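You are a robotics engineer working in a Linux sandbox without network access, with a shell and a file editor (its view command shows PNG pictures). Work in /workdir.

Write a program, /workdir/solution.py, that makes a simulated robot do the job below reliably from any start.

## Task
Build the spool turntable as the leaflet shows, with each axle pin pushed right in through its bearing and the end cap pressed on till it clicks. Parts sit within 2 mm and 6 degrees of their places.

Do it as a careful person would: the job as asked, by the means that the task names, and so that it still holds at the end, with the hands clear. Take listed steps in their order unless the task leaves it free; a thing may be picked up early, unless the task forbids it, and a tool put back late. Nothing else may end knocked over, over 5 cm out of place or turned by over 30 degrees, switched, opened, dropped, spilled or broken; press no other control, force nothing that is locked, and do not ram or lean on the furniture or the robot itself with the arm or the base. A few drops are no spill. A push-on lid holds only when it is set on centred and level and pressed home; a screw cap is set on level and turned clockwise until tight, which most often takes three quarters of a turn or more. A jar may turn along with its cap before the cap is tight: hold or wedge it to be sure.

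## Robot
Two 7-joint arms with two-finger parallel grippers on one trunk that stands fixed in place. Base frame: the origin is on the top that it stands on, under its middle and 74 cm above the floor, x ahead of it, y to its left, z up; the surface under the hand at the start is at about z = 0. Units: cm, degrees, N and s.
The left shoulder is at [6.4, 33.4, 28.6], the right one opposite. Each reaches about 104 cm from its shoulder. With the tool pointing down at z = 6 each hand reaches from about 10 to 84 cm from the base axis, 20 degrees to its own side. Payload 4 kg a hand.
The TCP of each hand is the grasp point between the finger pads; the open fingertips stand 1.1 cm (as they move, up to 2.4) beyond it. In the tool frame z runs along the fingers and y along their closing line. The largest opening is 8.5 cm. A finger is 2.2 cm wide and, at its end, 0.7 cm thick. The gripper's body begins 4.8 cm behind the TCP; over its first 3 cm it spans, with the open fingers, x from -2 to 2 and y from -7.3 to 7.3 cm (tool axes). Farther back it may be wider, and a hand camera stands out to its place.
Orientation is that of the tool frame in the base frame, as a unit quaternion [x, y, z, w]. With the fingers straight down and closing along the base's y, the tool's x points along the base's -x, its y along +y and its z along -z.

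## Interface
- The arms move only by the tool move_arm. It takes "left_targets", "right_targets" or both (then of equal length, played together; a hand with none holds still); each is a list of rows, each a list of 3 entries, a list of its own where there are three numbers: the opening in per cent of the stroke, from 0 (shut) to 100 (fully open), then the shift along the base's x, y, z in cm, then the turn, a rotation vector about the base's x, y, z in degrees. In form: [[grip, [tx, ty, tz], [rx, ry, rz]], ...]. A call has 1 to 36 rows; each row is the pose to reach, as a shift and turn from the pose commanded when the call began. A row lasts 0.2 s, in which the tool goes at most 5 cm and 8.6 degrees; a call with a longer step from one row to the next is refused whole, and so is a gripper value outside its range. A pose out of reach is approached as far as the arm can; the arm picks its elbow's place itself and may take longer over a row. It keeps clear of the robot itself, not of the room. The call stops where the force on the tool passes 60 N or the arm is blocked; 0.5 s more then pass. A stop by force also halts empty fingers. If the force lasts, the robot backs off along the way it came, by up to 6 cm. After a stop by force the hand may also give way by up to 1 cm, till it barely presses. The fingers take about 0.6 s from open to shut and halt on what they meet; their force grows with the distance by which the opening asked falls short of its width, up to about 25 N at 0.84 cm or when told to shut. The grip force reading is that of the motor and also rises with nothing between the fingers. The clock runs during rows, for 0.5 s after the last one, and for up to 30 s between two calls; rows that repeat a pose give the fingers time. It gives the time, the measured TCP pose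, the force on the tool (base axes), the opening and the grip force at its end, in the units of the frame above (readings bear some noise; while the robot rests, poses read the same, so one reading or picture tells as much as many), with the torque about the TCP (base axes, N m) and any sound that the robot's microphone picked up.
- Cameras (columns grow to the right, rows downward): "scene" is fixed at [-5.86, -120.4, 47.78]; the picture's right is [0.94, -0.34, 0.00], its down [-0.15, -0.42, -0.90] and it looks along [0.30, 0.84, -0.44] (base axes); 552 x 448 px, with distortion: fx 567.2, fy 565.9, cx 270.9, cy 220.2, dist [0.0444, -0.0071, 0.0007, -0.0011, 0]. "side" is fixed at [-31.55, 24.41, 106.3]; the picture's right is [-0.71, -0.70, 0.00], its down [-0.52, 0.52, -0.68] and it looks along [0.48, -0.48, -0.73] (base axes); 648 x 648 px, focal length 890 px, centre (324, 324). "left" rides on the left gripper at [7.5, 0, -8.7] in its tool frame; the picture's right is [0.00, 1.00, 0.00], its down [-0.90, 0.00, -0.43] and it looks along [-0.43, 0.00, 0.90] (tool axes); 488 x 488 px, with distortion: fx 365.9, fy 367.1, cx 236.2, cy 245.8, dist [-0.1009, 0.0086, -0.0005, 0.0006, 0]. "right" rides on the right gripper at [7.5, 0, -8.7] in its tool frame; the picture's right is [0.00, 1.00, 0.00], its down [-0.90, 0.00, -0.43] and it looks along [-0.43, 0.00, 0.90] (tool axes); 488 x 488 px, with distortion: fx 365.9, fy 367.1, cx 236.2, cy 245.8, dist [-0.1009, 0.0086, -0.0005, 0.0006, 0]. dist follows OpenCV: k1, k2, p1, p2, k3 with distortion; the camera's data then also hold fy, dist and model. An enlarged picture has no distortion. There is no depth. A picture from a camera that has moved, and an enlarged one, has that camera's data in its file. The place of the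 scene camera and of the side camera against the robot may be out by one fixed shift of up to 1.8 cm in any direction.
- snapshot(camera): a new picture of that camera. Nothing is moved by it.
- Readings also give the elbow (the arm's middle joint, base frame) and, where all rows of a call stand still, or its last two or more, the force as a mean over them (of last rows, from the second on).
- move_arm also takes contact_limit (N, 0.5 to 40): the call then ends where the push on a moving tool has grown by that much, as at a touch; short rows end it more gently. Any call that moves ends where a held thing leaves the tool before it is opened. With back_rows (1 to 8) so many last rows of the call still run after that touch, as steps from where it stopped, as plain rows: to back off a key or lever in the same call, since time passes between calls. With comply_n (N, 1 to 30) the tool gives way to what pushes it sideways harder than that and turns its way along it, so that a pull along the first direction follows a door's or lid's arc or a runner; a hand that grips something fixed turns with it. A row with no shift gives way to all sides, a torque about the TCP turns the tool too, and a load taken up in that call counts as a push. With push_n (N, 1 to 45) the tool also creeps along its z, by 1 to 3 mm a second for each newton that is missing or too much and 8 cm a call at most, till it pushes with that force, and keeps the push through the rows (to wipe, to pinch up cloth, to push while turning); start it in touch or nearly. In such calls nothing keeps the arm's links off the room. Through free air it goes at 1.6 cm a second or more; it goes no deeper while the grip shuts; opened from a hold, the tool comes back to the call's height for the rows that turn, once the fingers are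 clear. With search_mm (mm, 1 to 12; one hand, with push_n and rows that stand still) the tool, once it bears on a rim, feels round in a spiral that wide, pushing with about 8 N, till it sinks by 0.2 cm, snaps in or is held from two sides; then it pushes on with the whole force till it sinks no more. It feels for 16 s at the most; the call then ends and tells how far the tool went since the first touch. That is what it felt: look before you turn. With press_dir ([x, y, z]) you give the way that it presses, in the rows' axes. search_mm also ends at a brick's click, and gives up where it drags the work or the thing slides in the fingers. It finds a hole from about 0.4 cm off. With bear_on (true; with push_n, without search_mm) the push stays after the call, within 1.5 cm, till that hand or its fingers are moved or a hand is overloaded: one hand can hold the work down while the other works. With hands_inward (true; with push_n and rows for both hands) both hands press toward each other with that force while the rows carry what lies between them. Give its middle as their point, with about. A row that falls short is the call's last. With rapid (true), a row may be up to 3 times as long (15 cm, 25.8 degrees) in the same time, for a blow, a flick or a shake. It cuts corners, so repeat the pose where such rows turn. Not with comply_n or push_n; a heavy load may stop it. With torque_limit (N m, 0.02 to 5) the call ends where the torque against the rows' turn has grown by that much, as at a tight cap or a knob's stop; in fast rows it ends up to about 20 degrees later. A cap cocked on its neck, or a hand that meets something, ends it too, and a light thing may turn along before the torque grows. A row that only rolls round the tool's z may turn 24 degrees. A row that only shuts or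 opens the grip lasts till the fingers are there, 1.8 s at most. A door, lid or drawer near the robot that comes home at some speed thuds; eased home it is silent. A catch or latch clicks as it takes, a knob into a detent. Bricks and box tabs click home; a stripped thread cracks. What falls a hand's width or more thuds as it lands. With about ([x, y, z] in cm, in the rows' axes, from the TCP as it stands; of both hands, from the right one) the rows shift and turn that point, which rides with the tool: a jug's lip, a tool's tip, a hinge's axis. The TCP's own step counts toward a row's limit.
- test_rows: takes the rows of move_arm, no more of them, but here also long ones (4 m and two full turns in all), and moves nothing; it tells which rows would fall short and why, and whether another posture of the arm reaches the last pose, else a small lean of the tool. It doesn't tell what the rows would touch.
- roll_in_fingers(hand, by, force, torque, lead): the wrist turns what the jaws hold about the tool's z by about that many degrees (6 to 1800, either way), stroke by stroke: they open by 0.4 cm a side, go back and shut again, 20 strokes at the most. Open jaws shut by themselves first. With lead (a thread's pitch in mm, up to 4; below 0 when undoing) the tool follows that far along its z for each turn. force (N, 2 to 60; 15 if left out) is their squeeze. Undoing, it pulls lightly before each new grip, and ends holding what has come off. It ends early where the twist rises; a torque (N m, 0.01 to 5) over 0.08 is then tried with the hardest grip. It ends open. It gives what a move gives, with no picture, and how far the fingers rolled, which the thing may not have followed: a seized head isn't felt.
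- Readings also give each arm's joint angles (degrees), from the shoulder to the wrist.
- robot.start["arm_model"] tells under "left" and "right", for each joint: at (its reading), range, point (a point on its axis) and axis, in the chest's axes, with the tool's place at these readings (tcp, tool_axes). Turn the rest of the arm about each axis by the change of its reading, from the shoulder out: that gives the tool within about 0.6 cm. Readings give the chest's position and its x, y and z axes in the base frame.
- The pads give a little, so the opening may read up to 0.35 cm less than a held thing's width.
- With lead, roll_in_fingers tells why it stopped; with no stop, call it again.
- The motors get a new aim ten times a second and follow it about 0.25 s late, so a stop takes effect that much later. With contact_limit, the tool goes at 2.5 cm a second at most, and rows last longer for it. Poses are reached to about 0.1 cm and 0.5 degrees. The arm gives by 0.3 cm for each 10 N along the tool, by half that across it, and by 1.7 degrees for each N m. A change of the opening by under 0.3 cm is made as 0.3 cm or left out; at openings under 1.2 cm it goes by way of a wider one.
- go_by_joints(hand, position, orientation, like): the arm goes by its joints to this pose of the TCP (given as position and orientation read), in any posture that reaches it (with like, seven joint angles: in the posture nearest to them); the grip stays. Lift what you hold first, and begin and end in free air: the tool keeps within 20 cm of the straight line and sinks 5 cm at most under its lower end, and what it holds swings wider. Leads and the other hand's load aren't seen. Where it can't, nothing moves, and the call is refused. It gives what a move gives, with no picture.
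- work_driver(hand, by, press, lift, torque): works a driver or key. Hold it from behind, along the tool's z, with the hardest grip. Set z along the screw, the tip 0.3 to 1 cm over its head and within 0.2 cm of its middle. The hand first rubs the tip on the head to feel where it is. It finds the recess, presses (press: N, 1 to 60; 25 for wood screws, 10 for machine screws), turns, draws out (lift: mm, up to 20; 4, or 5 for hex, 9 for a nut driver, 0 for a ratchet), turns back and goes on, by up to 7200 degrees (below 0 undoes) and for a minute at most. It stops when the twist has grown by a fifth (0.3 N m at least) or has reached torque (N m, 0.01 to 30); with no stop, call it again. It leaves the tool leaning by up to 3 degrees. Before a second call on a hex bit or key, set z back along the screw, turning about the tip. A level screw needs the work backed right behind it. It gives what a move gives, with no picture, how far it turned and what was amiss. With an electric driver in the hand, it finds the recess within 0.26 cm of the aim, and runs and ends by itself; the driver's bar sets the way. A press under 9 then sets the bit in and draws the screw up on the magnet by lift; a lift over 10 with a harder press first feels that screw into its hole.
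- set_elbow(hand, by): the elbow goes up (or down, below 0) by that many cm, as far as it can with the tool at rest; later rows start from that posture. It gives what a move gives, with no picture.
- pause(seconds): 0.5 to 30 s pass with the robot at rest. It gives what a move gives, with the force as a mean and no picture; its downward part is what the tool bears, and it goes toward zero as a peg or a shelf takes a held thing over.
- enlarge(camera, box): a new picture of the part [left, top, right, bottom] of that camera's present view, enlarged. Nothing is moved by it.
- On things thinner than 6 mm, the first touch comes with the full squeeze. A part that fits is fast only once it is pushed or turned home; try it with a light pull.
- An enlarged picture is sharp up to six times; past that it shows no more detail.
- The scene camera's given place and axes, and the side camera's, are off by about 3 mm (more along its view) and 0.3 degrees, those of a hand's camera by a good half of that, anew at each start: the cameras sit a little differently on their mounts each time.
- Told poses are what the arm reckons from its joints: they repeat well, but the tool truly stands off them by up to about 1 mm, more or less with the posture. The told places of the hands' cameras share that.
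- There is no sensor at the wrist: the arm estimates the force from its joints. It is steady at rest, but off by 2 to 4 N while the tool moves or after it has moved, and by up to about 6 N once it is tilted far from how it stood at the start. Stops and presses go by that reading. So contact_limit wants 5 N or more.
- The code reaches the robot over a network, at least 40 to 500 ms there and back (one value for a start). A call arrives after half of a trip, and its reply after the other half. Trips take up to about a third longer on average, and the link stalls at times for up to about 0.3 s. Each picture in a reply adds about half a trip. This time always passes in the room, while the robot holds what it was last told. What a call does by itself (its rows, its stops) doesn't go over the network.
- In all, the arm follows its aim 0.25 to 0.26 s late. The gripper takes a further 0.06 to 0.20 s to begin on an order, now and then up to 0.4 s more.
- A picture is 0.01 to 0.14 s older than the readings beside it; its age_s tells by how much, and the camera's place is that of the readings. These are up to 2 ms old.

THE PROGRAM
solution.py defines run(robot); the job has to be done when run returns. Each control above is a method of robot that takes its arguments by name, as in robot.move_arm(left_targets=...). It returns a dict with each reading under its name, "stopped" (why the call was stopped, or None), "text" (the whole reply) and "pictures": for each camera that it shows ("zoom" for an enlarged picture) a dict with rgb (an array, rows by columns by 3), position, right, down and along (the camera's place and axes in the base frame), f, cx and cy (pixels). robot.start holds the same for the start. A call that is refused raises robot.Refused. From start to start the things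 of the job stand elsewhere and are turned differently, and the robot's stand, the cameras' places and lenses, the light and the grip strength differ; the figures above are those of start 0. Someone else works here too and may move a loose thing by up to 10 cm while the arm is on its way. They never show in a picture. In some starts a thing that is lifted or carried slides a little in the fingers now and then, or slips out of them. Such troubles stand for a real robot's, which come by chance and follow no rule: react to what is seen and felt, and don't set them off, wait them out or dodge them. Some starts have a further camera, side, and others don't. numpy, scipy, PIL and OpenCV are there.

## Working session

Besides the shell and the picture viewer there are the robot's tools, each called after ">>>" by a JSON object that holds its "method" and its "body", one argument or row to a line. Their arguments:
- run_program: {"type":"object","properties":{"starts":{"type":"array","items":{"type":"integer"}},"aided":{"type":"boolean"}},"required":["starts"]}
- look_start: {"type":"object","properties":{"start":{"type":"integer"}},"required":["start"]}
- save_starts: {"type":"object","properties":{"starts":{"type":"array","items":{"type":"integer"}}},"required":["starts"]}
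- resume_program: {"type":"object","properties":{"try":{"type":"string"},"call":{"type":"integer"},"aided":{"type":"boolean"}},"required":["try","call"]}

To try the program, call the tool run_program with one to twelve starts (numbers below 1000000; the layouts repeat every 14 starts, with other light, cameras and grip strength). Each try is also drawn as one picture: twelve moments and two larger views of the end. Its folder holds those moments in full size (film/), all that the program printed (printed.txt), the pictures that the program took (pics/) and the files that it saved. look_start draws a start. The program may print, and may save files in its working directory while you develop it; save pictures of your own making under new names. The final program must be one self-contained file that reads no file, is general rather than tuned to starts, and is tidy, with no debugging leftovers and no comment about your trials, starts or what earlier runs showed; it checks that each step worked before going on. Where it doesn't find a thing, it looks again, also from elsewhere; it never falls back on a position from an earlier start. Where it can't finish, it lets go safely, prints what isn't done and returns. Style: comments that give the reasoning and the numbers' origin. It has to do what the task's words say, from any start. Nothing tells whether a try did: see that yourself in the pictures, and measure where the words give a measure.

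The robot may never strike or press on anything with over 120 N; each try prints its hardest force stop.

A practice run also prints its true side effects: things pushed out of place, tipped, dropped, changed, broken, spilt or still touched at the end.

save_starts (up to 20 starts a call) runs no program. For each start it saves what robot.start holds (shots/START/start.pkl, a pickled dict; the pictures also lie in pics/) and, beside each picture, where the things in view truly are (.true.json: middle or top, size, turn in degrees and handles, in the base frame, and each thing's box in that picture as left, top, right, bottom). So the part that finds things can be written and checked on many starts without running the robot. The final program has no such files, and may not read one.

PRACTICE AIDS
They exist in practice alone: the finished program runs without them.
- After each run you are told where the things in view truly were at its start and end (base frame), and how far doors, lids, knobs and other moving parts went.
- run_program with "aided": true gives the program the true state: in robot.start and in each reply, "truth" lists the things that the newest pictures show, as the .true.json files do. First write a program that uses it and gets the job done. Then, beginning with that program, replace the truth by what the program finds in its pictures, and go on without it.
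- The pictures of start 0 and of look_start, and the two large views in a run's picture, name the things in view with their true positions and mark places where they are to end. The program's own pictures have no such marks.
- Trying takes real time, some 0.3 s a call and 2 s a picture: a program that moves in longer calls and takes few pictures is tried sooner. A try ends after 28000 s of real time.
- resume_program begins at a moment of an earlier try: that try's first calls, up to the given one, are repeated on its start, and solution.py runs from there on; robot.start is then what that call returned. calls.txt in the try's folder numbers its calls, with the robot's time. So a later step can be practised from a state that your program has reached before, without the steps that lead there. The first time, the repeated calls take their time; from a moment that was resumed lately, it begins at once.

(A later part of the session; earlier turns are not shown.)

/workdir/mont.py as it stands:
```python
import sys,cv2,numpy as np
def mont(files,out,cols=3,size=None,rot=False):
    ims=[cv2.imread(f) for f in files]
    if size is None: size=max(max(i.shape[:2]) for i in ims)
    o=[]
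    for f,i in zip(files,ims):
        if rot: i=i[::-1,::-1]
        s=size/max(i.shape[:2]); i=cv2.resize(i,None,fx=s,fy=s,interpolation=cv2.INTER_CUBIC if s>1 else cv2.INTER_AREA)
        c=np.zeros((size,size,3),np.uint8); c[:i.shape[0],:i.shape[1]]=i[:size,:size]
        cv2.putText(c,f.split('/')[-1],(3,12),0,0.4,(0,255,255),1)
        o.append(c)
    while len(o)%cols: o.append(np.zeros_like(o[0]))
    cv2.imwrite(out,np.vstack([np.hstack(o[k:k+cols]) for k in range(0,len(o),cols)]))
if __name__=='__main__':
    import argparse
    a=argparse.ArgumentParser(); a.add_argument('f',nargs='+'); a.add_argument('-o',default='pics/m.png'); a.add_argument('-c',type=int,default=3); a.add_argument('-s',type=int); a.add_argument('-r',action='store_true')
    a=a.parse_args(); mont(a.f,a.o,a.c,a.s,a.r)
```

View /workdir/pics/m.png

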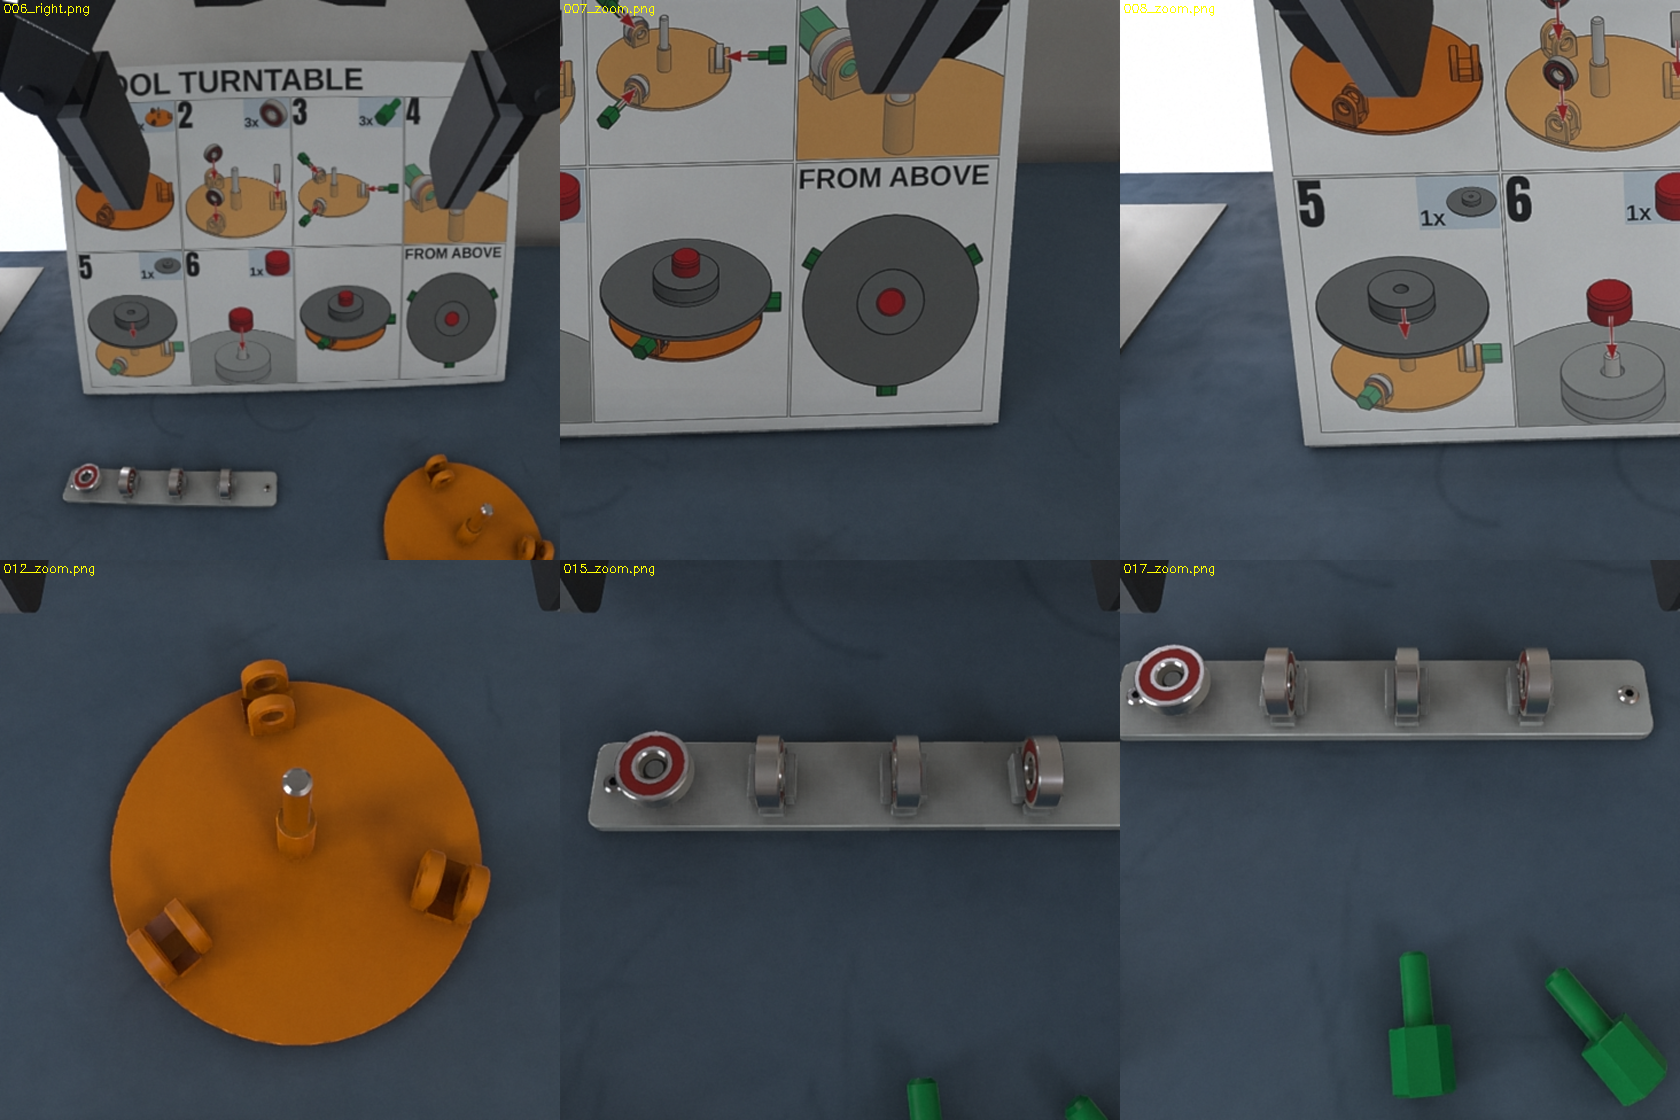

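```bash
cd /workdir; mkdir -p src exp; cat > src/dev0.py <<'E'
import numpy as np, cv2, pickle, time
from scipy.spatial.transform import Rotation as Rot
np.set_printoptions(precision=3,suppress=True,linewidth=160)
def Rz(a): return Rot.from_euler('z',a,degrees=True).as_matrix()
def Ry(a): return Rot.from_euler('y',a,degrees=True).as_matrix()
def Rx(a): return Rot.from_euler('x',a,degrees=True).as_matrix()
DOWN=np.diag([-1.,1,-1])
def tool(yaw,pitch=0,roll=0):
    """yaw 0: the camera looks toward +x. pitch>0: the fingers point forward (the way the camera looks)."""
    return Rz(yaw)@Rx(roll)@Ry(-pitch)@DOWN
CAM_P=np.array([7.5,0,-8.7]); CAM_A=np.array([-0.43,0,0.903])
class Dev:
    def __init__(s,robot):
        s.robot=robot; s.r=robot.start; s.cmd={}
        for h in('left','right'): s.sync(h)
        s.grip={h:min(100,s.r[h+'_width']/8.5*100) for h in('left','right')}
        s.n=0; s.saved=[]
    def pose(s,h): return np.array(s.r[h+'_position']),Rot.from_quat(s.r[h+'_orientation']).as_matrix()
    def sync(s,h): s.cmd[h]=s.pose(h)
    def rows(s,h,pts,grip=None,step=4,turn=8,hold=0):
        p0,R0=s.cmd[h]; g=s.grip[h] if grip is None else grip
        rows=[];pa,Ra=p0,R0
        for p,R in pts:
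            p=np.array(p,float); rv=Rot.from_matrix(R@Ra.T).as_rotvec()
            n=int(max(np.linalg.norm(p-pa)/step,np.degrees(np.linalg.norm(rv))/turn))+1
            for i in range(1,n+1):
                Ri=Rot.from_rotvec(rv*i/n).as_matrix()@Ra
                rows.append([g,(pa+(p-pa)*i/n-p0).tolist(),Rot.from_matrix(Ri@R0.T).as_rotvec(degrees=True).tolist()])
            pa,Ra=p,R
        return rows+[rows[-1]]*hold
    def extra(s,r):
        keys=('t:','left_','right_','chest','right joints allow','left joints allow')
        return ' | '.join(l for l in r['text'].split('\n') if not l.startswith(keys))
    def show(s,h,tag=''):
        r=s.r;p,R=s.pose(h);pc,Rc=s.cmd[h]
        print(f"[{s.n}] {tag} t={r['t']} {h[0]} p={p} e={p-pc} er={Rot.from_matrix(R@Rc.T).as_rotvec(degrees=True).round(2)} F={r[h+'_contact_force']} w={r[h+'_width']} g={r[h+'_finger_force']} q={np.round(r[h+'_joint angles']).astype(int).tolist()} {r['stopped'] or ''} {s.extra(r)}")
    def go(s,h,p,R=None,grip=None,step=4,turn=8,hold=0,tag='',**kw):
        if R is None: R=s.cmd[h][1]
        rows=s.rows(h,[(p,R)],grip,step,turn,hold)
        if grip is not None: s.grip[h]=grip
        r=s.robot.move_arm(**{h+'_targets':rows},**kw); s.n+=1; s.r=r
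        s.cmd[h]=(np.array(p,float),R)
        s.show(h,tag)
        if r['stopped'] or 'out of reach' in r['text'] or 'push_n' in kw or 'comply_n' in kw: s.sync(h)
        return r
    def jgo(s,h,p,R,like=None):
        kw={} if like is None else {'like':list(map(float,like))}
        s.n+=1
        try: r=s.robot.go_by_joints(hand=h,position=list(map(float,p)),orientation=Rot.from_matrix(R).as_quat().tolist(),**kw)
        except s.robot.Refused as e:
            print('refused',e); return None
        s.r=r; s.cmd[h]=(np.array(p,float),R); s.show(h,'jgo'); return r
    def setgrip(s,h,g,hold=0): return s.go(h,s.cmd[h][0],grip=g,hold=hold,tag='grip')
    def camat(s,target,dist,R):
        return np.array(target)-R@CAM_A*dist-R@CAM_P
    def snap(s,h,tag=''):
        r=s.robot.snapshot(camera=h); s.n+=1; s.last=r['pictures'][h]; s.saved.append((tag,h,s.last,{k:v for k,v in s.r.items() if k!='pictures'},r.get('truth'))); return r
    def zoom(s,h,target,half,tag=''):
        p,R=s.pose(h); c=p+R@CAM_P; pic=s.robot.start['pictures'].get(h) or dict(f=366,cx=244,cy=244)
        d=R.T@(np.array(target)-c); z=d@CAM_A; u=pic['cx']+pic['f']*d[1]/z; v=pic['cy']+pic['f']*(d@[-0.903,0,-0.43])/z
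        hp=pic['f']*half/z
        box=[int(max(0,u-hp)),int(max(0,v-hp)),int(min(487,u+hp)),int(min(487,v+hp))]
        r=s.robot.enlarge(camera=h,box=box); s.n+=1; s.saved.append((tag,h,r['pictures']['zoom'],{k:v for k,v in s.r.items() if k!='pictures'},r.get('truth'))); return r
    def dump(s):
        pickle.dump(s.saved,open('saved.pkl','wb'))
def truth(r):
    T={}
    for t in r['truth']: T.setdefault(t['name'],[]).append(t)
    return T
E
cat > exp/e1.py <<'E'
def run(robot):
    d=Dev(robot); h='right'
    d.go(h,[48,-57,36],tool(0)); d.go(h,[28,-51,36])
    r=robot.test_rows(right_targets=[[100,[-10,10,-30],[0,0,0]]]); print(r)
    B=np.array([24.8,-51.1,0])
    # leaflet close-ups
    R=tool(0,25); d.go(h,[25,-42,36],R)
    d.snap(h)
    for y in (-23.5,-33.5,-43.5,-53.5):
        d.zoom(h,[49.5,y,16],5.5,'leaf')
    d.zoom(h,[42.5,-53.5,6],5.5,'leaf'); d.zoom(h,[42.5,-43.5,6],5.5,'leaf')
    # base from above and from the side
    R=tool(0,-25.5); d.go(h,d.camat(B+[0,0,2],22,R),R,hold=2); d.zoom(h,B+[0,0,2],7,'top'); 
    fk=[B+5*np.array([np.cos(np.radians(a)),np.sin(np.radians(a)),0])+[0,0,1.6] for a in (11,131,251)]
    for f in fk: d.zoom(h,f,2.4,'forktop')
    R=tool(70,0); d.go(h,[30,-62,20],R)
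    R=tool(71,40); d.go(h,d.camat(fk[2],22,R),R,hold=2); d.snap(h); d.zoom(h,fk[2],2.4,'forkfront'); d.zoom(h,B+[0,0,3],7,'side'); d.zoom(h,B+[0,0,3.3],3.3,'post')
    d.dump()
E
cat src/dev0.py exp/e1.py > solution.py
```

```text
(no output)
```

>>> {"method": "run_program", "body": {
  "starts": [0],
  "aided": true
}}

```text
start 0: the program ran to its end; ended at 14 s after 22 calls; force stops 0; side effects: none; picture: runs/003_start0/film.png
truly, at the start (base frame, cm): turntable base middle [24.8, -51.1, 3.0], turned -139.0 degrees; ball bearing middle [28.9, -24.8, 1.5], turned 0.0 degrees; axle pin middle [18.9, -33.8, 0.7], turned -141.0 degrees; ball bearing middle [28.9, -28.8, 1.5], turned 0.0 degrees; axle pin middle [19.1, -29.1, 0.7], turned -175.0 degrees; ball bearing middle [28.9, -32.8, 1.5], turned 0.0 degrees; axle pin middle [18.8, -18.4, 0.7], turned -166.0 degrees; ball bearing middle [29.0, -21.4, 1.6], turned -90.0 degrees; platter middle [37.1, -73.6, 1.1], turned 112.0 degrees; end cap middle [10.5, -63.4, 0.8], turned -25.0 degrees; leaflet middle [48.1, -38.3, 13.3], turned -88.0 degrees; leaflet middle [48.9, 17.0, 13.3], turned -90.0 degrees; clamp nut middle [25.3, 15.6, 7.0], turned -90.0 degrees; clogged hot end middle [20.9, -0.1, 1.5], turned -90.0 degrees; fan shroud middle [22.8, 17.0, 5.0], turned -90.0 degrees
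truly, at the end (base frame, cm): turntable base middle [26.3, -45.3, 3.0], turned -145.0 degrees; ball bearing middle [28.9, -24.8, 1.5], turned 0.0 degrees; axle pin middle [18.9, -33.8, 0.7], turned -141.0 degrees; ball bearing middle [28.9, -28.8, 1.5], turned 0.0 degrees; axle pin middle [19.1, -29.1, 0.7], turned -175.0 degrees; ball bearing middle [28.9, -32.8, 1.5], turned 0.0 degrees; axle pin middle [18.8, -18.4, 0.7], turned -166.0 degrees; ball bearing middle [29.0, -21.4, 1.6], turned -90.0 degrees; platter middle [37.1, -73.6, 1.1], turned 112.0 degrees; end cap middle [10.5, -63.4, 0.8], turned -25.0 degrees; leaflet middle [48.9, 17.0, 13.3], turned -90.0 degrees; clamp nut middle [25.3, 15.6, 7.0], turned -90.0 degrees; clogged hot end middle [20.9, -0.1, 1.5], turned -90.0 degrees; fan shroud middle [22.8, 17.0, 5.0], turned -90.0 degrees; new hot end middle [20.9, 17.0, 4.4], turned -90.0 degrees; leaflet middle [48.1, -38.3, 13.3], turned -88.0 degrees
 'tilt': 0, 'foot_top_z': [0.0, 6.0]}, {'name': 'ball bearing', 'centre': [28.9, -24.8, 1.5], 'size': [2.2, 2.2, 0.7], 'yaw': 0.0, 'tilt': 90, 'foot_top_z': [0.3, 2.7]}, {'name': 'axle pin', 'centre': [18.9, -33.8, 0.7], 'size': [1.4, 1.6, 3.5], 'yaw': -141.0, 'tilt': 90, 'foot_top_z': [0.0, 1.4]}, {'name': 'ball bearing', 'centre': [28.9, -28.8, 1.5], 'size': [2.2, 2.2, 0.7], 'yaw': 0.0, 'tilt': 90, 'foot_top_z': [0.3, 2.7]}, {'name': 'axle pin', 'centre': [19.1, -29.1, 0.7], 'size': [1.4, 1.6, 3.5], 'yaw': -175.0, 'tilt': 90, 'foot_top_z': [0.0, 1.4]}, {'name': 'ball bearing', 'centre': [28.9, -32.8, 1.5], 'size': [2.2, 2.2, 0.7], 'yaw': 0.0, 'tilt': 90, 'foot_top_z': [0.3, 2.7]}, {'name': 'axle pin', 'centre': [18.8, -18.4, 0.7], 'size': [1.4, 1.6, 3.5], 'yaw': -166.0, 'tilt': 90, 'foot_top_z': [0.0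, 1.4]}, {'name': 'ball bearing', 'centre': [29.0, -21.4, 1.6], 'size': [2.2, 2.2, 0.7], 'yaw': -90.0, 'tilt': 0, 'foot_top_z': [1.2, 1.9]}, {'name': 'platter', 'centre': [37.1, -73.6, 1.1], 'size': [13.6, 13.6, 2.2], 'yaw': 112.0, 'tilt': 0, 'foot_top_z': [0.0, 2.2]}, {'name': 'end cap', 'centre': [10.5, -63.4, 0.8], 'size': [2.2, 2.2, 1.5], 'yaw': -25.0, 'tilt': 0, 'foot_top_z': [0.0, 1.5]}, {'name': 'leaflet', 'centre': [48.9, 17.0, 13.3], 'size': [42.0, 19.3, 26.5], 'yaw': -90.0, 'tilt': 0, 'foot_top_z': [0.0, 26.5]}, {'name': 'clamp nut', 'centre': [25.3, 15.6, 7.0], 'size': [2.1, 2.1, 2.2], 'yaw': -90.0, 'tilt': 0, 'foot_top_z': [5.9, 8.1]}, {'name': 'clogged hot end', 'centre': [20.9, -0.1, 1.5], 'size': [2.2, 6.7, 2.2], 'yaw': -90.0, 'tilt': 3, 'foot_top_z': [0.3, 2.7]}, {'name': 'fan shroud', 'centre': [22.8, 17.0, 5.0], 'size': [4.4, 6.6, 3.8], 'yaw': -90.0, 'tilt': 0, 'foot_top_z': [3.1, 6.9]}, {'name': 'leaflet', 'centre': [48.1, -38.3, 13.3], 'size': [42.0, 19.3, 26.5], 'yaw': -88.0, 'tilt': 0, 'foot_top_z': [0.0, 26.5]}], 'pictures': {}}
[3]  t=4.5 r p=[ 24.98 -42.02  35.93] e=[-0.02 -0.02 -0.07] er=[-0.29  0.04 -0.3 ] F=[0.9, -0.7, -0.3] w=8.52 g=0.0 q=[-9, -34, 17, 122, 0, 68, -155]  
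[11]  t=7.9 r p=[ 27.8  -51.16  12.87] e=[-0.038 -0.06  -0.052] er=[ 0.   -0.07  0.  ] F=[-3.0, -3.9, -2.8] w=8.52 g=0.1 q=[-9, 30, 25, 114, 2, 60, -147]  
[16]  t=11.1 r p=[ 30.   -62.09  19.98] e=[ 0.   -0.09 -0.02] er=[ 0.04 -0.25  0.05] F=[-1.7, -2.2, -1.1] w=8.52 g=0.0 q=[-42, 16, 11, 109, -4, 55, -55]  
[17]  t=13.3 r p=[ 20.36 -64.05   8.89] e=[ 0.013 -0.016 -0.004] er=[-0.05 -0.24 -0.06] F=[-0.4, 1.3, -2.5] w=8.52 g=0.0 q=[-77, 47, 8, 95, -22, 77, -13]
```

```bash
cd /workdir; P=runs/003_start0; ls $P $P/pics | tr '\n' ' '; grep -o "^{'stopped.\{0,700\}" $P/printed.txt; python3 - <<'E'
import pickle,cv2,numpy as np
S=pickle.load(open('runs/003_start0/saved.pkl','rb'))
for i,(tag,h,p,r,t) in enumerate(S):
    cv2.imwrite(f'pics/s{i:02d}_{tag}.png',p['rgb'][::-1,::-1,::-1])
    print(i,tag,p['f'],[x['centre'] for x in t if 'base' in x['name']])
E
python3 mont.py pics/s0[1-6]*.png -s 540 -o pics/m.png;  python3 mont.py pics/s0[7-9]*.png pics/s1*.png -s 420 -c 4 -o pics/m2.png; rm pics/s[01]*
```

```text
runs/003_start0: calls.txt film film.png pics printed.txt saved.pkl solution.py  runs/003_start0/pics: 000_left.json 000_left.png 000_right.json 000_right.png 000_scene.json 000_scene.png 000_side.json 000_side.png 005_right.json 005_right.png 006_zoom.json 006_zoom.png 007_zoom.json 007_zoom.png 008_zoom.json 008_zoom.png 009_zoom.json 009_zoom.png 011_zoom.json 011_zoom.png 012_zoom.json 012_zoom.png 014_zoom.json 014_zoom.png 015_zoom.json 015_zoom.png 016_zoom.json 016_zoom.png 017_zoom.json 017_zoom.png 021_right.json 021_right.png 022_zoom.json 022_zoom.png 023_zoom.json 023_zoom.png 024_zoom.json 024_zoom.png {'stopped': None, 'text': 'right hand would fall short: row 1 (row 1: joint 4 at its end (1 is at the shoulder); short by 9.0 cm and 0.0 degrees; no clear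 posture reaches the last pose from here; it does with the tool turned by [11.0, 11.0, 0.0] degrees about the base axes)', 'right hand would fall short': 'row 1 (row 1: joint 4 at its end (1 is at the shoulder); short by 9.0 cm and 0.0 degrees; no clear posture reaches the last pose from here; it does with the tool turned by [11.0, 11.0, 0.0] degrees about the base axes)', 'truth': [{'name': 'turntable base', 'centre': [24.8, -51.1, 3.0], 'size': [12.2, 12.2, 6.0], 'yaw': -139.0, 'tilt': 0, 'foot_top_z': [0.0, 6.0]}, {'name': 'ball bearing', 'centre
0  365.9 [[24.8, -51.1, 3.0]]
1 leaf 1766.9 [[24.8, -51.1, 3.0]]
2 leaf 1857.8 [[24.8, -51.1, 3.0]]
3 leaf 1874.1 [[24.8, -51.1, 3.0]]
4 leaf 1840.0 [[24.8, -51.1, 3.0]]
5 leaf 1865.1 [[24.8, -51.1, 3.0]]
6 leaf 1913.6 [[24.8, -51.1, 3.0]]
7 top 750.1 [[24.8, -51.1, 3.0]]
8 forktop 2230.2 [[24.8, -51.1, 3.0]]
9 forktop 2219.8 [[24.8, -51.1, 3.0]]
10 forktop 2214.7 [[24.8, -51.1, 3.0]]
11  365.9 [[26.3, -45.3, 3.0]]
12 forkfront 2227.6 [[26.3, -45.3, 3.0]]
13 side 884.7 [[26.3, -45.3, 3.0]]
14 post 1902.2 [[26.3, -45.3, 3.0]]
```

View /workdir/pics/m.png

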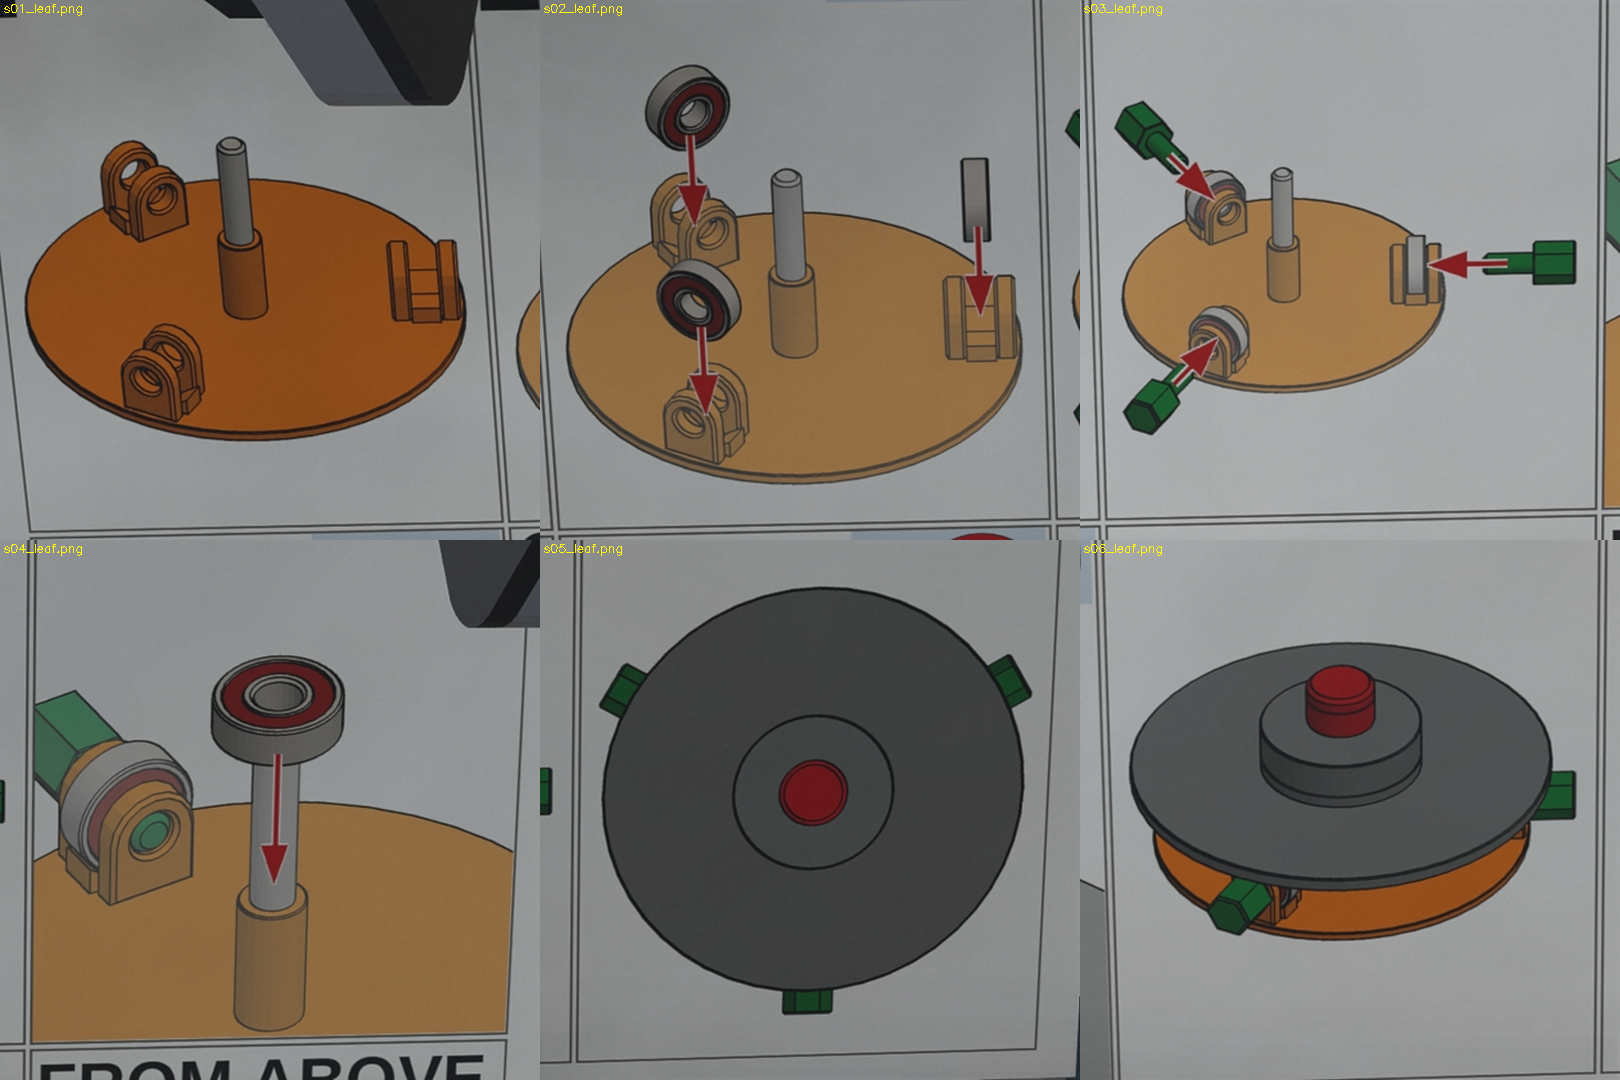

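View /workdir/pics/m2.png

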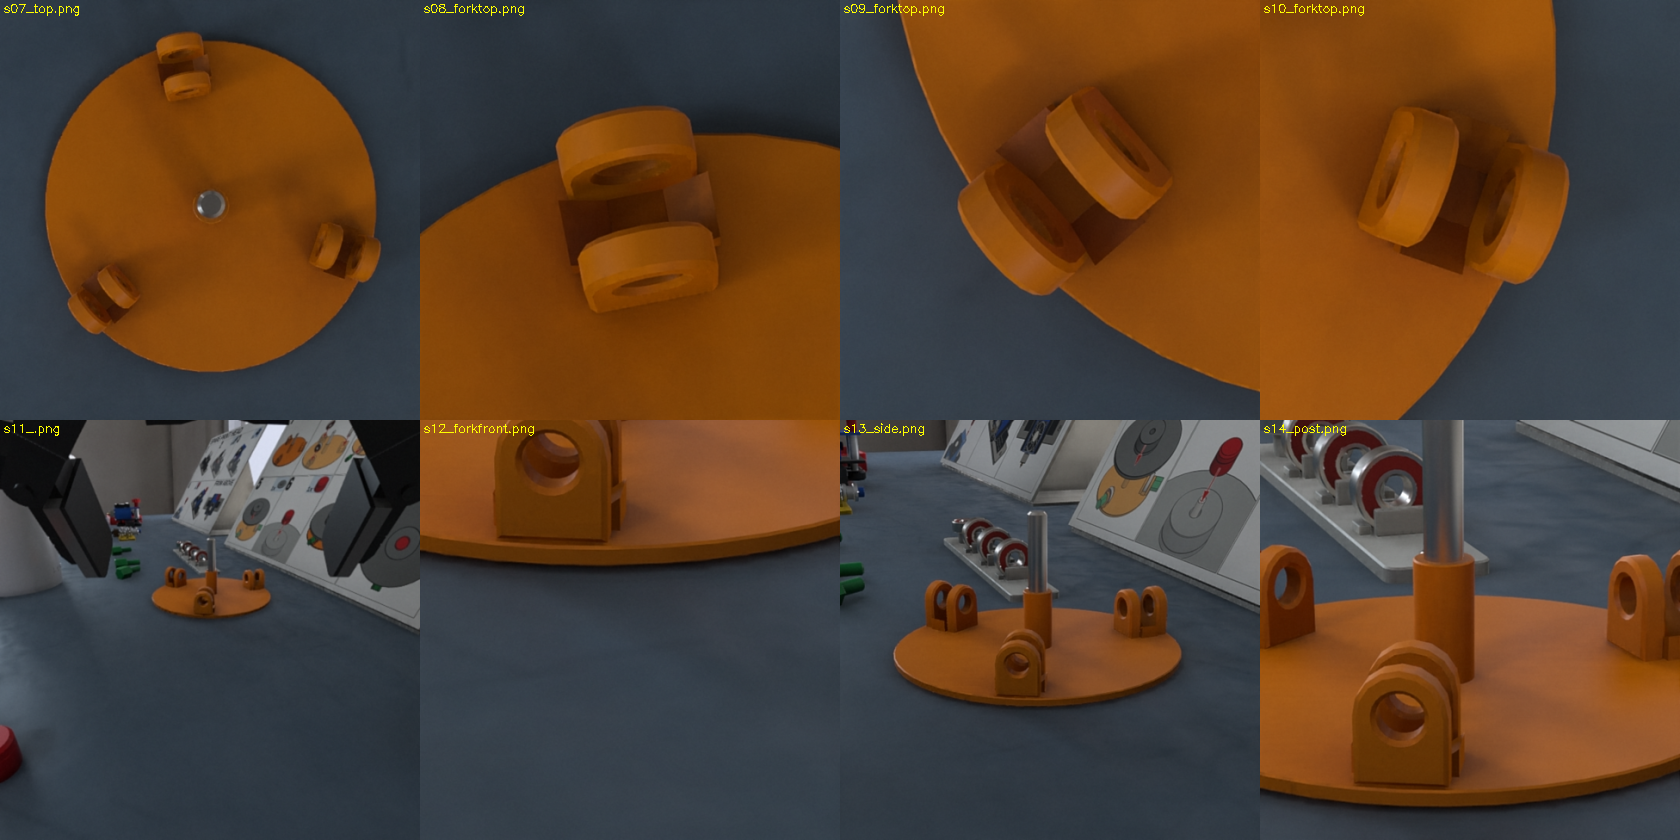

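```bash
cd /workdir; cat > exp/e2.py <<'E'
def U(a): return np.array([np.cos(np.radians(a)),np.sin(np.radians(a)),0])
def pct(w): return w/8.5*100
def tr(d,names=('turntable base','ball bearing','axle pin')):
    T=truth(d.r)
    print('   T',[(n[:3],t['centre'],t['yaw'],t['tilt']) for n in names for t in T.get(n,[])])
    return T
def run(robot):
    d=Dev(robot); h='left'; Z=np.array([0,0,1.])
    d.go(h,[28,-6,30],tool(0)); d.go(h,[28.9,-7.8,10],tool(-90),grip=pct(3.6),hold=2)
    d.snap(h); T=tr(d)
    d.zoom(h,[28.9,-7.8,1.5],3,'rack')
    d.go(h,[28.9,-7.8,3.45],step=2,hold=2); d.zoom(h,[28.9,-7.8,1.5],2.5,'pre')
    d.setgrip(h,0); d.go(h,[28.9,-7.8,10],step=2); d.zoom(h,[28.9,-7.8,8],2.5,'held')
    d.go(h,[25,-18,12]); d.snap(h); T=tr(d)
    b=T['turntable base'][0]; B=np.array(b['centre'][:2]+[0]); phi=b['yaw']+150
    F=B+5*U(phi)
    d.go(h,F+Z*8,tool(phi-180),hold=3); d.zoom(h,F+Z*3,4,'above')
    d.go(h,F+Z*6,hold=2)
    d.go(h,F+Z*3.0,step=0.2,contact_limit=5,tag='down'); d.sync(h); d.zoom(h,F+Z*2,3,'down')
    d.setgrip(h,pct(3.2)); d.go(h,F+Z*10); d.zoom(h,F+Z*2,3,'in'); T=tr(d)
    p=min(T['axle pin'],key=lambda t:abs(t['centre'][0]-20.7)); P=np.array(p['centre'][:2]+[0]); ya=p['yaw']
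    G=P+U(ya)*(0.25+0.2+1.1)
    d.go(h,G+Z*8,tool(ya+180),hold=2); d.zoom(h,P,3,'pin'); 
    d.go(h,G+Z*2.65,step=1,hold=2,contact_limit=8); d.sync(h); d.setgrip(h,0); d.zoom(h,P,3,'pin grip')
    d.go(h,G+Z*10); d.zoom(h,P+Z*8,3,'pin held')
    b=T['turntable base'][0]; B=np.array(b['centre'][:2]+[0]); phi=b['yaw']+150
    zz=[t['centre'][2] for t in T['ball bearing'] if np.linalg.norm(np.array(t['centre'][:2])-F[:2])<1][0]
    G=lambda r: B+U(phi)*(r+2+0.2+1.1)+Z*(zz+1.95)
    d.go(h,G(6.6)+Z*5,tool(phi-180)); d.go(h,G(6.6),step=1,hold=3); d.zoom(h,B+U(phi)*6.5+Z*2,3,'before')
    for r in (5.8,5.2,4.6,4.0):
        d.go(h,G(r),step=0.1,hold=2); d.zoom(h,B+U(phi)*6+Z*2,3,'push'); tr(d)
    d.dump()
E
cat src/dev0.py exp/e2.py > solution.py
cat > show.py <<'E'
import pickle,cv2,numpy as np,sys,os,glob
from mont import mont
run=glob.glob(f'runs/{int(sys.argv[1]):03d}_*')[0]
S=pickle.load(open(run+'/saved.pkl','rb'))
sel=eval(sys.argv[2]) if len(sys.argv)>2 else range(len(S))
fs=[]
for i in sel:
    tag,h,p=S[i][:3]
    f=f'/tmp/{i}_{tag}.png'.replace(' ','_'); cv2.imwrite(f,p['rgb'][::-1,::-1,::-1] if h in('left','right') else p['rgb'][:,:,::-1]); fs.append(f)
mont(fs,'pics/m.png',int(sys.argv[3]) if len(sys.argv)>3 else 4,int(sys.argv[4]) if len(sys.argv)>4 else 400)
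E
```

```text
(no output)
```

>>> {"method": "run_program", "body": {
  "starts": [8],
  "aided": true
}}

```text
start 8: the program ran to its end; ended at 46 s after 37 calls; force stops 0; side effects: tt pin0 is still touched; picture: runs/004_start8/film.png
truly, at the start (base frame, cm): turntable base middle [25.0, -21.3, 3.0], turned 7.0 degrees; ball bearing middle [28.9, 0.2, 1.5], turned 0.0 degrees; axle pin middle [20.7, -10.4, 0.7], turned -164.0 degrees; ball bearing middle [28.9, -3.8, 1.5], turned 0.0 degrees; axle pin middle [6.0, -11.1, 0.7], turned 165.0 degrees; ball bearing middle [28.9, -7.8, 1.5], turned 0.0 degrees; axle pin middle [17.1, -3.8, 0.7], turned 166.0 degrees; ball bearing middle [29.0, 3.6, 1.6], turned -90.0 degrees; platter middle [26.8, -42.8, 1.1], turned 174.0 degrees; end cap middle [16.3, -45.7, 0.8], turned 170.0 degrees; leaflet middle [49.4, -17.5, 13.3], turned -96.0 degrees
truly, at the end (base frame, cm): turntable base middle [26.7, -22.1, 3.0], turned 7.0 degrees; ball bearing middle [28.9, 0.2, 1.5], turned 0.0 degrees; axle pin middle [19.6, -18.9, 1.3], turned -114.0 degrees; ball bearing middle [28.9, -3.8, 1.5], turned 0.0 degrees; axle pin middle [6.0, -11.1, 0.7], turned 165.0 degrees; ball bearing middle [22.1, -20.1, 1.6], turned 67.0 degrees; axle pin middle [17.1, -3.8, 0.7], turned 166.0 degrees; ball bearing middle [29.0, 3.6, 1.6], turned -90.0 degrees; platter middle [26.8, -42.8, 1.1], turned 174.0 degrees; end cap middle [16.3, -45.7, 0.8], turned 170.0 degrees; leaflet middle [49.4, -17.5, 13.3], turned -96.0 degrees
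7, 104, 32, 38, 63]  
[23] grip t=29.5 l p=[ 19.32 -10.73   2.7 ] e=[ 0.01 -0.01  0.02] er=[0. 0. 0.] F=[-0.7, 0.7, 1.4] w=1.61 g=23.8 q=[56, 46, -27, 104, 32, 38, 63]  
[25]  t=30.9 l p=[ 19.19 -10.84  10.01] e=[-0.02  -0.013  0.01 ] er=[-0.11 -0.02  0.13] F=[-1.4, 0.6, -0.8] w=1.61 g=23.6 q=[52, 39, -32, 100, 27, 48, 67]  
[27]  t=33.0 l p=[ 15.86 -17.43   8.53] e=[-0.027  0.002 -0.02 ] er=[ 0.22 -0.05  0.4 ] F=[-1.0, 0.9, -0.6] w=1.4 g=23.5 q=[56, 49, -40, 89, 36, 56, 95]  
[28]  t=35.5 l p=[ 15.87 -17.44   3.52] e=[-0.017 -0.008 -0.03 ] er=[ 0.22 -0.05  0.51] F=[-0.1, 1.1, -0.4] w=1.4 g=23.4 q=[57, 53, -38, 90, 39, 51, 93]  
[30]  t=38.3 l p=[ 16.58 -17.77   3.57] e=[-0.043 -0.026  0.02 ] er=[ 0.22 -0.05  0.51] F=[-1.8, 0.9, -1.4] w=1.4 g=23.8 q=[57, 53, -38, 89, 39, 51, 94]  
   T [('tur', [25.0, -21.4, 3.0], 7.0, 0), ('bal', [28.9, 0.2, 1.5], 0.0, 90), ('bal', [28.9, -3.8, 1.5], 0.0, 90), ('bal', [20.4, -19.4, 1.6], 67.0, 90), ('bal', [29.0, 3.6, 1.6], -90.0, 0), ('axl', [18.0, -18.3, 1.4], -114.0, 89), ('axl', [6.0, -11.1, 0.7], 165.0, 90), ('axl', [17.1, -3.8, 0.7], 166.0, 90)]
[32]  t=40.8 l p=[ 17.11 -18.     3.51] e=[-0.066 -0.021 -0.04 ] er=[ 0.22 -0.05  0.51] F=[-2.2, 0.1, -1.2] w=1.4 g=23.9 q=[56, 54, -38, 89, 39, 52, 94]  
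   T [('tur', [25.6, -21.6, 3.0], 7.0, 0), ('bal', [28.9, 0.2, 1.5], 0.0, 90), ('bal', [28.9, -3.8, 1.5], 0.0, 90), ('bal', [21.0, -19.6, 1.6], 67.0, 90), ('bal', [29.0, 3.6, 1.6], -90.0, 0), ('axl', [18.5, -18.5, 1.3], -114.0, 89), ('axl', [6.0, -11.1, 0.7], 165.0, 90), ('axl', [17.1, -3.8, 0.7], 166.0, 90)]
[34]  t=43.4 l p=[ 17.74 -18.21   3.5 ] e=[ 0.012  0.003 -0.05 ] er=[ 0.22 -0.05  0.51] F=[-2.8, 0.6, -0.7] w=1.4 g=23.9 q=[56, 54, -38, 88, 39, 52, 95]  
   T [('tur', [26.1, -21.8, 3.0], 7.0, 0), ('bal', [28.9, 0.2, 1.5], 0.0, 90), ('bal', [28.9, -3.8, 1.5], 0.0, 90), ('bal', [21.6, -19.9, 1.6], 67.0, 90), ('bal', [29.0, 3.6, 1.6], -90.0, 0), ('axl', [19.1, -18.7, 1.3], -114.0, 89), ('axl', [6.0, -11.1, 0.7], 165.0, 90), ('axl', [17.1, -3.8, 0.7], 166.0, 90)]
[36]  t=46.1 l p=[ 18.28 -18.42   3.53] e=[-0.     0.028 -0.02 ] er=[ 0.22 -0.05  0.51] F=[-1.7, 0.6, 0.0] w=1.4 g=23.3 q=[56, 54, -38, 87, 39, 52, 96]  
   T [('tur', [26.7, -22.1, 3.0], 7.0, 0), ('bal', [28.9, 0.2, 1.5], 0.0, 90), ('bal', [28.9, -3.8, 1.5], 0.0, 90), ('bal', [22.1, -20.1, 1.6], 67.0, 90), ('bal', [29.0, 3.6, 1.6], -90.0, 0), ('axl', [19.6, -18.9, 1.3], -114.0, 89), ('axl', [6.0, -11.1, 0.7], 165.0, 90), ('axl', [17.1, -3.8, 0.7], 166.0, 90)]
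```

```bash
cd /workdir; head -20 runs/004_start8/printed.txt | cut -c1-230; python3 show.py 4 "[2,3,5,6,7,8,9,10,11,12,15]"
```

```text
[1]  t=1.8 l p=[28.01 -6.01 30.01] e=[ 0.01 -0.01  0.01] er=[ 0.   -0.11 -0.11] F=[0.2, 1.0, -0.5] w=8.5 g=0.0 q=[60, 20, 0, 84, 0, 77, 120]  
[2]  t=5.2 l p=[28.91 -7.81 10.  ] e=[ 0.01 -0.01  0.  ] er=[-0.08 -0.08 -0.16] F=[-0.9, 1.1, 0.1] w=3.64 g=0.0 q=[32, 45, -48, 98, 40, 55, 175]  
   T [('tur', [25.0, -21.3, 3.0], 7.0, 0), ('bal', [28.9, 0.2, 1.5], 0.0, 90), ('bal', [28.9, -3.8, 1.5], 0.0, 90), ('bal', [28.9, -7.8, 1.5], 0.0, 90), ('bal', [29.0, 3.6, 1.6], -90.0, 0), ('axl', [20.7, -10.4, 0.7], -164.0, 90),
[5]  t=7.5 l p=[28.9  -7.82  3.47] e=[ 0.   -0.02  0.02] er=[-0.08 -0.08 -0.16] F=[-1.5, 0.1, 0.2] w=3.64 g=0.1 q=[31, 54, -49, 101, 52, 51, 166]  
[7] grip t=8.9 l p=[28.91 -7.82  3.47] e=[ 0.01 -0.02  0.02] er=[-0.08 -0.08 -0.  ] F=[-1.4, 0.2, 0.1] w=2.17 g=23.7 q=[31, 54, -49, 101, 52, 51, 166]  
[8]  t=10.4 l p=[28.96 -7.78 10.05] e=[0.06 0.02 0.05] er=[-0.08 -0.08 -0.  ] F=[-0.5, 0.5, -0.2] w=2.17 g=23.6 q=[27, 50, -58, 98, 48, 60, 169]  
[10]  t=11.8 l p=[ 25.03 -17.95  11.86] e=[ 0.03  0.05 -0.14] er=[ 0.08 -0.08 -0.  ] F=[-0.6, 0.3, -0.4] w=2.17 g=23.4 q=[42, 55, -56, 80, 46, 70, 167]  
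   T [('tur', [25.0, -21.3, 3.0], 7.0, 0), ('bal', [28.9, 0.2, 1.5], 0.0, 90), ('bal', [28.9, -3.8, 1.5], 0.0, 90), ('bal', [25.0, -17.9, 10.0], -1.0, 90), ('bal', [29.0, 3.6, 1.6], -90.0, 0), ('axl', [20.7, -10.4, 0.7], -164.0, 9
[12]  t=15.0 l p=[ 20.42 -19.35   8.03] e=[ 0.023 -0.004  0.03 ] er=[0.14 0.09 0.04] F=[-0.9, 1.3, -1.3] w=2.17 g=23.7 q=[54, 52, -39, 82, 36, 59, 102]  
[14]  t=16.5 l p=[ 20.42 -19.32   6.02] e=[0.023 0.026 0.02 ] er=[0.02 0.11 0.04] F=[-0.9, -0.1, 0.0] w=2.17 g=23.9 q=[54, 53, -38, 83, 37, 56, 102]  
[15] down t=20.5 l p=[ 20.33 -19.41   3.51] e=[-0.067 -0.064  0.51 ] er=[0.14 0.09 0.04] F=[-1.3, -0.2, 0.1] w=2.17 g=23.5 q=[54, 55, -37, 84, 38, 54, 100] stopped in row 16 (left hand): the force on the tool changed by as much as
[17] grip t=21.7 l p=[ 20.42 -19.31   3.52] e=[0.09 0.1  0.01] er=[0. 0. 0.] F=[-1.6, -0.2, -0.4] w=3.15 g=0.1 q=[54, 55, -37, 84, 38, 54, 100]  
[18]  t=22.8 l p=[ 20.47 -19.3   10.09] e=[0.073 0.046 0.09 ] er=[-0.11  0.02  0.  ] F=[-1.1, 0.4, -1.1] w=3.15 g=0.0 q=[53, 50, -40, 82, 34, 61, 103]  
   T [('tur', [25.0, -21.3, 3.0], 7.0, 0), ('bal', [28.9, 0.2, 1.5], 0.0, 90), ('bal', [28.9, -3.8, 1.5], 0.0, 90), ('bal', [20.4, -19.3, 1.6], 67.0, 90), ('bal', [29.0, 3.6, 1.6], -90.0, 0), ('axl', [20.7, -10.4, 0.7], -164.0, 90
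[20]  t=25.0 l p=[ 19.34 -10.79   8.02] e=[0.13  0.037 0.02 ] er=[-0.1  -0.13 -0.13] F=[-1.2, 0.0, -0.1] w=3.15 g=0.0 q=[53, 41, -30, 101, 28, 46, 66]  
[22]  t=28.4 l p=[ 19.31 -10.72   2.68] e=[0.1   0.107 0.03 ] er=[-0.1  -0.13 -0.26] F=[-0.7, 0.7, 1.2] w=3.15 g=0.0 q=[56, 46, -27, 104, 32, 38, 63]  
[23] grip t=29.5 l p=[ 19.32 -10.73   2.7 ] e=[ 0.01 -0.01  0.02] er=[0. 0. 0.] F=[-0.7, 0.7, 1.4] w=1.61 g=23.8 q=[56, 46, -27, 104, 32, 38, 63]  
[25]  t=30.9 l p=[ 19.19 -10.84  10.01] e=[-0.02  -0.013  0.01 ] er=[-0.11 -0.02  0.13] F=[-1.4, 0.6, -0.8] w=1.61 g=23.6 q=[52, 39, -32, 100, 27, 48, 67]  
[27]  t=33.0 l p=[ 15.86 -17.43   8.53] e=[-0.027  0.002 -0.02 ] er=[ 0.22 -0.05  0.4 ] F=[-1.0, 0.9, -0.6] w=1.4 g=23.5 q=[56, 49, -40, 89, 36, 56, 95]  
[28]  t=35.5 l p=[ 15.87 -17.44   3.52] e=[-0.017 -0.008 -0.03 ] er=[ 0.22 -0.05  0.51] F=[-0.1, 1.1, -0.4] w=1.4 g=23.4 q=[57, 53, -38, 90, 39, 51, 93]  
```

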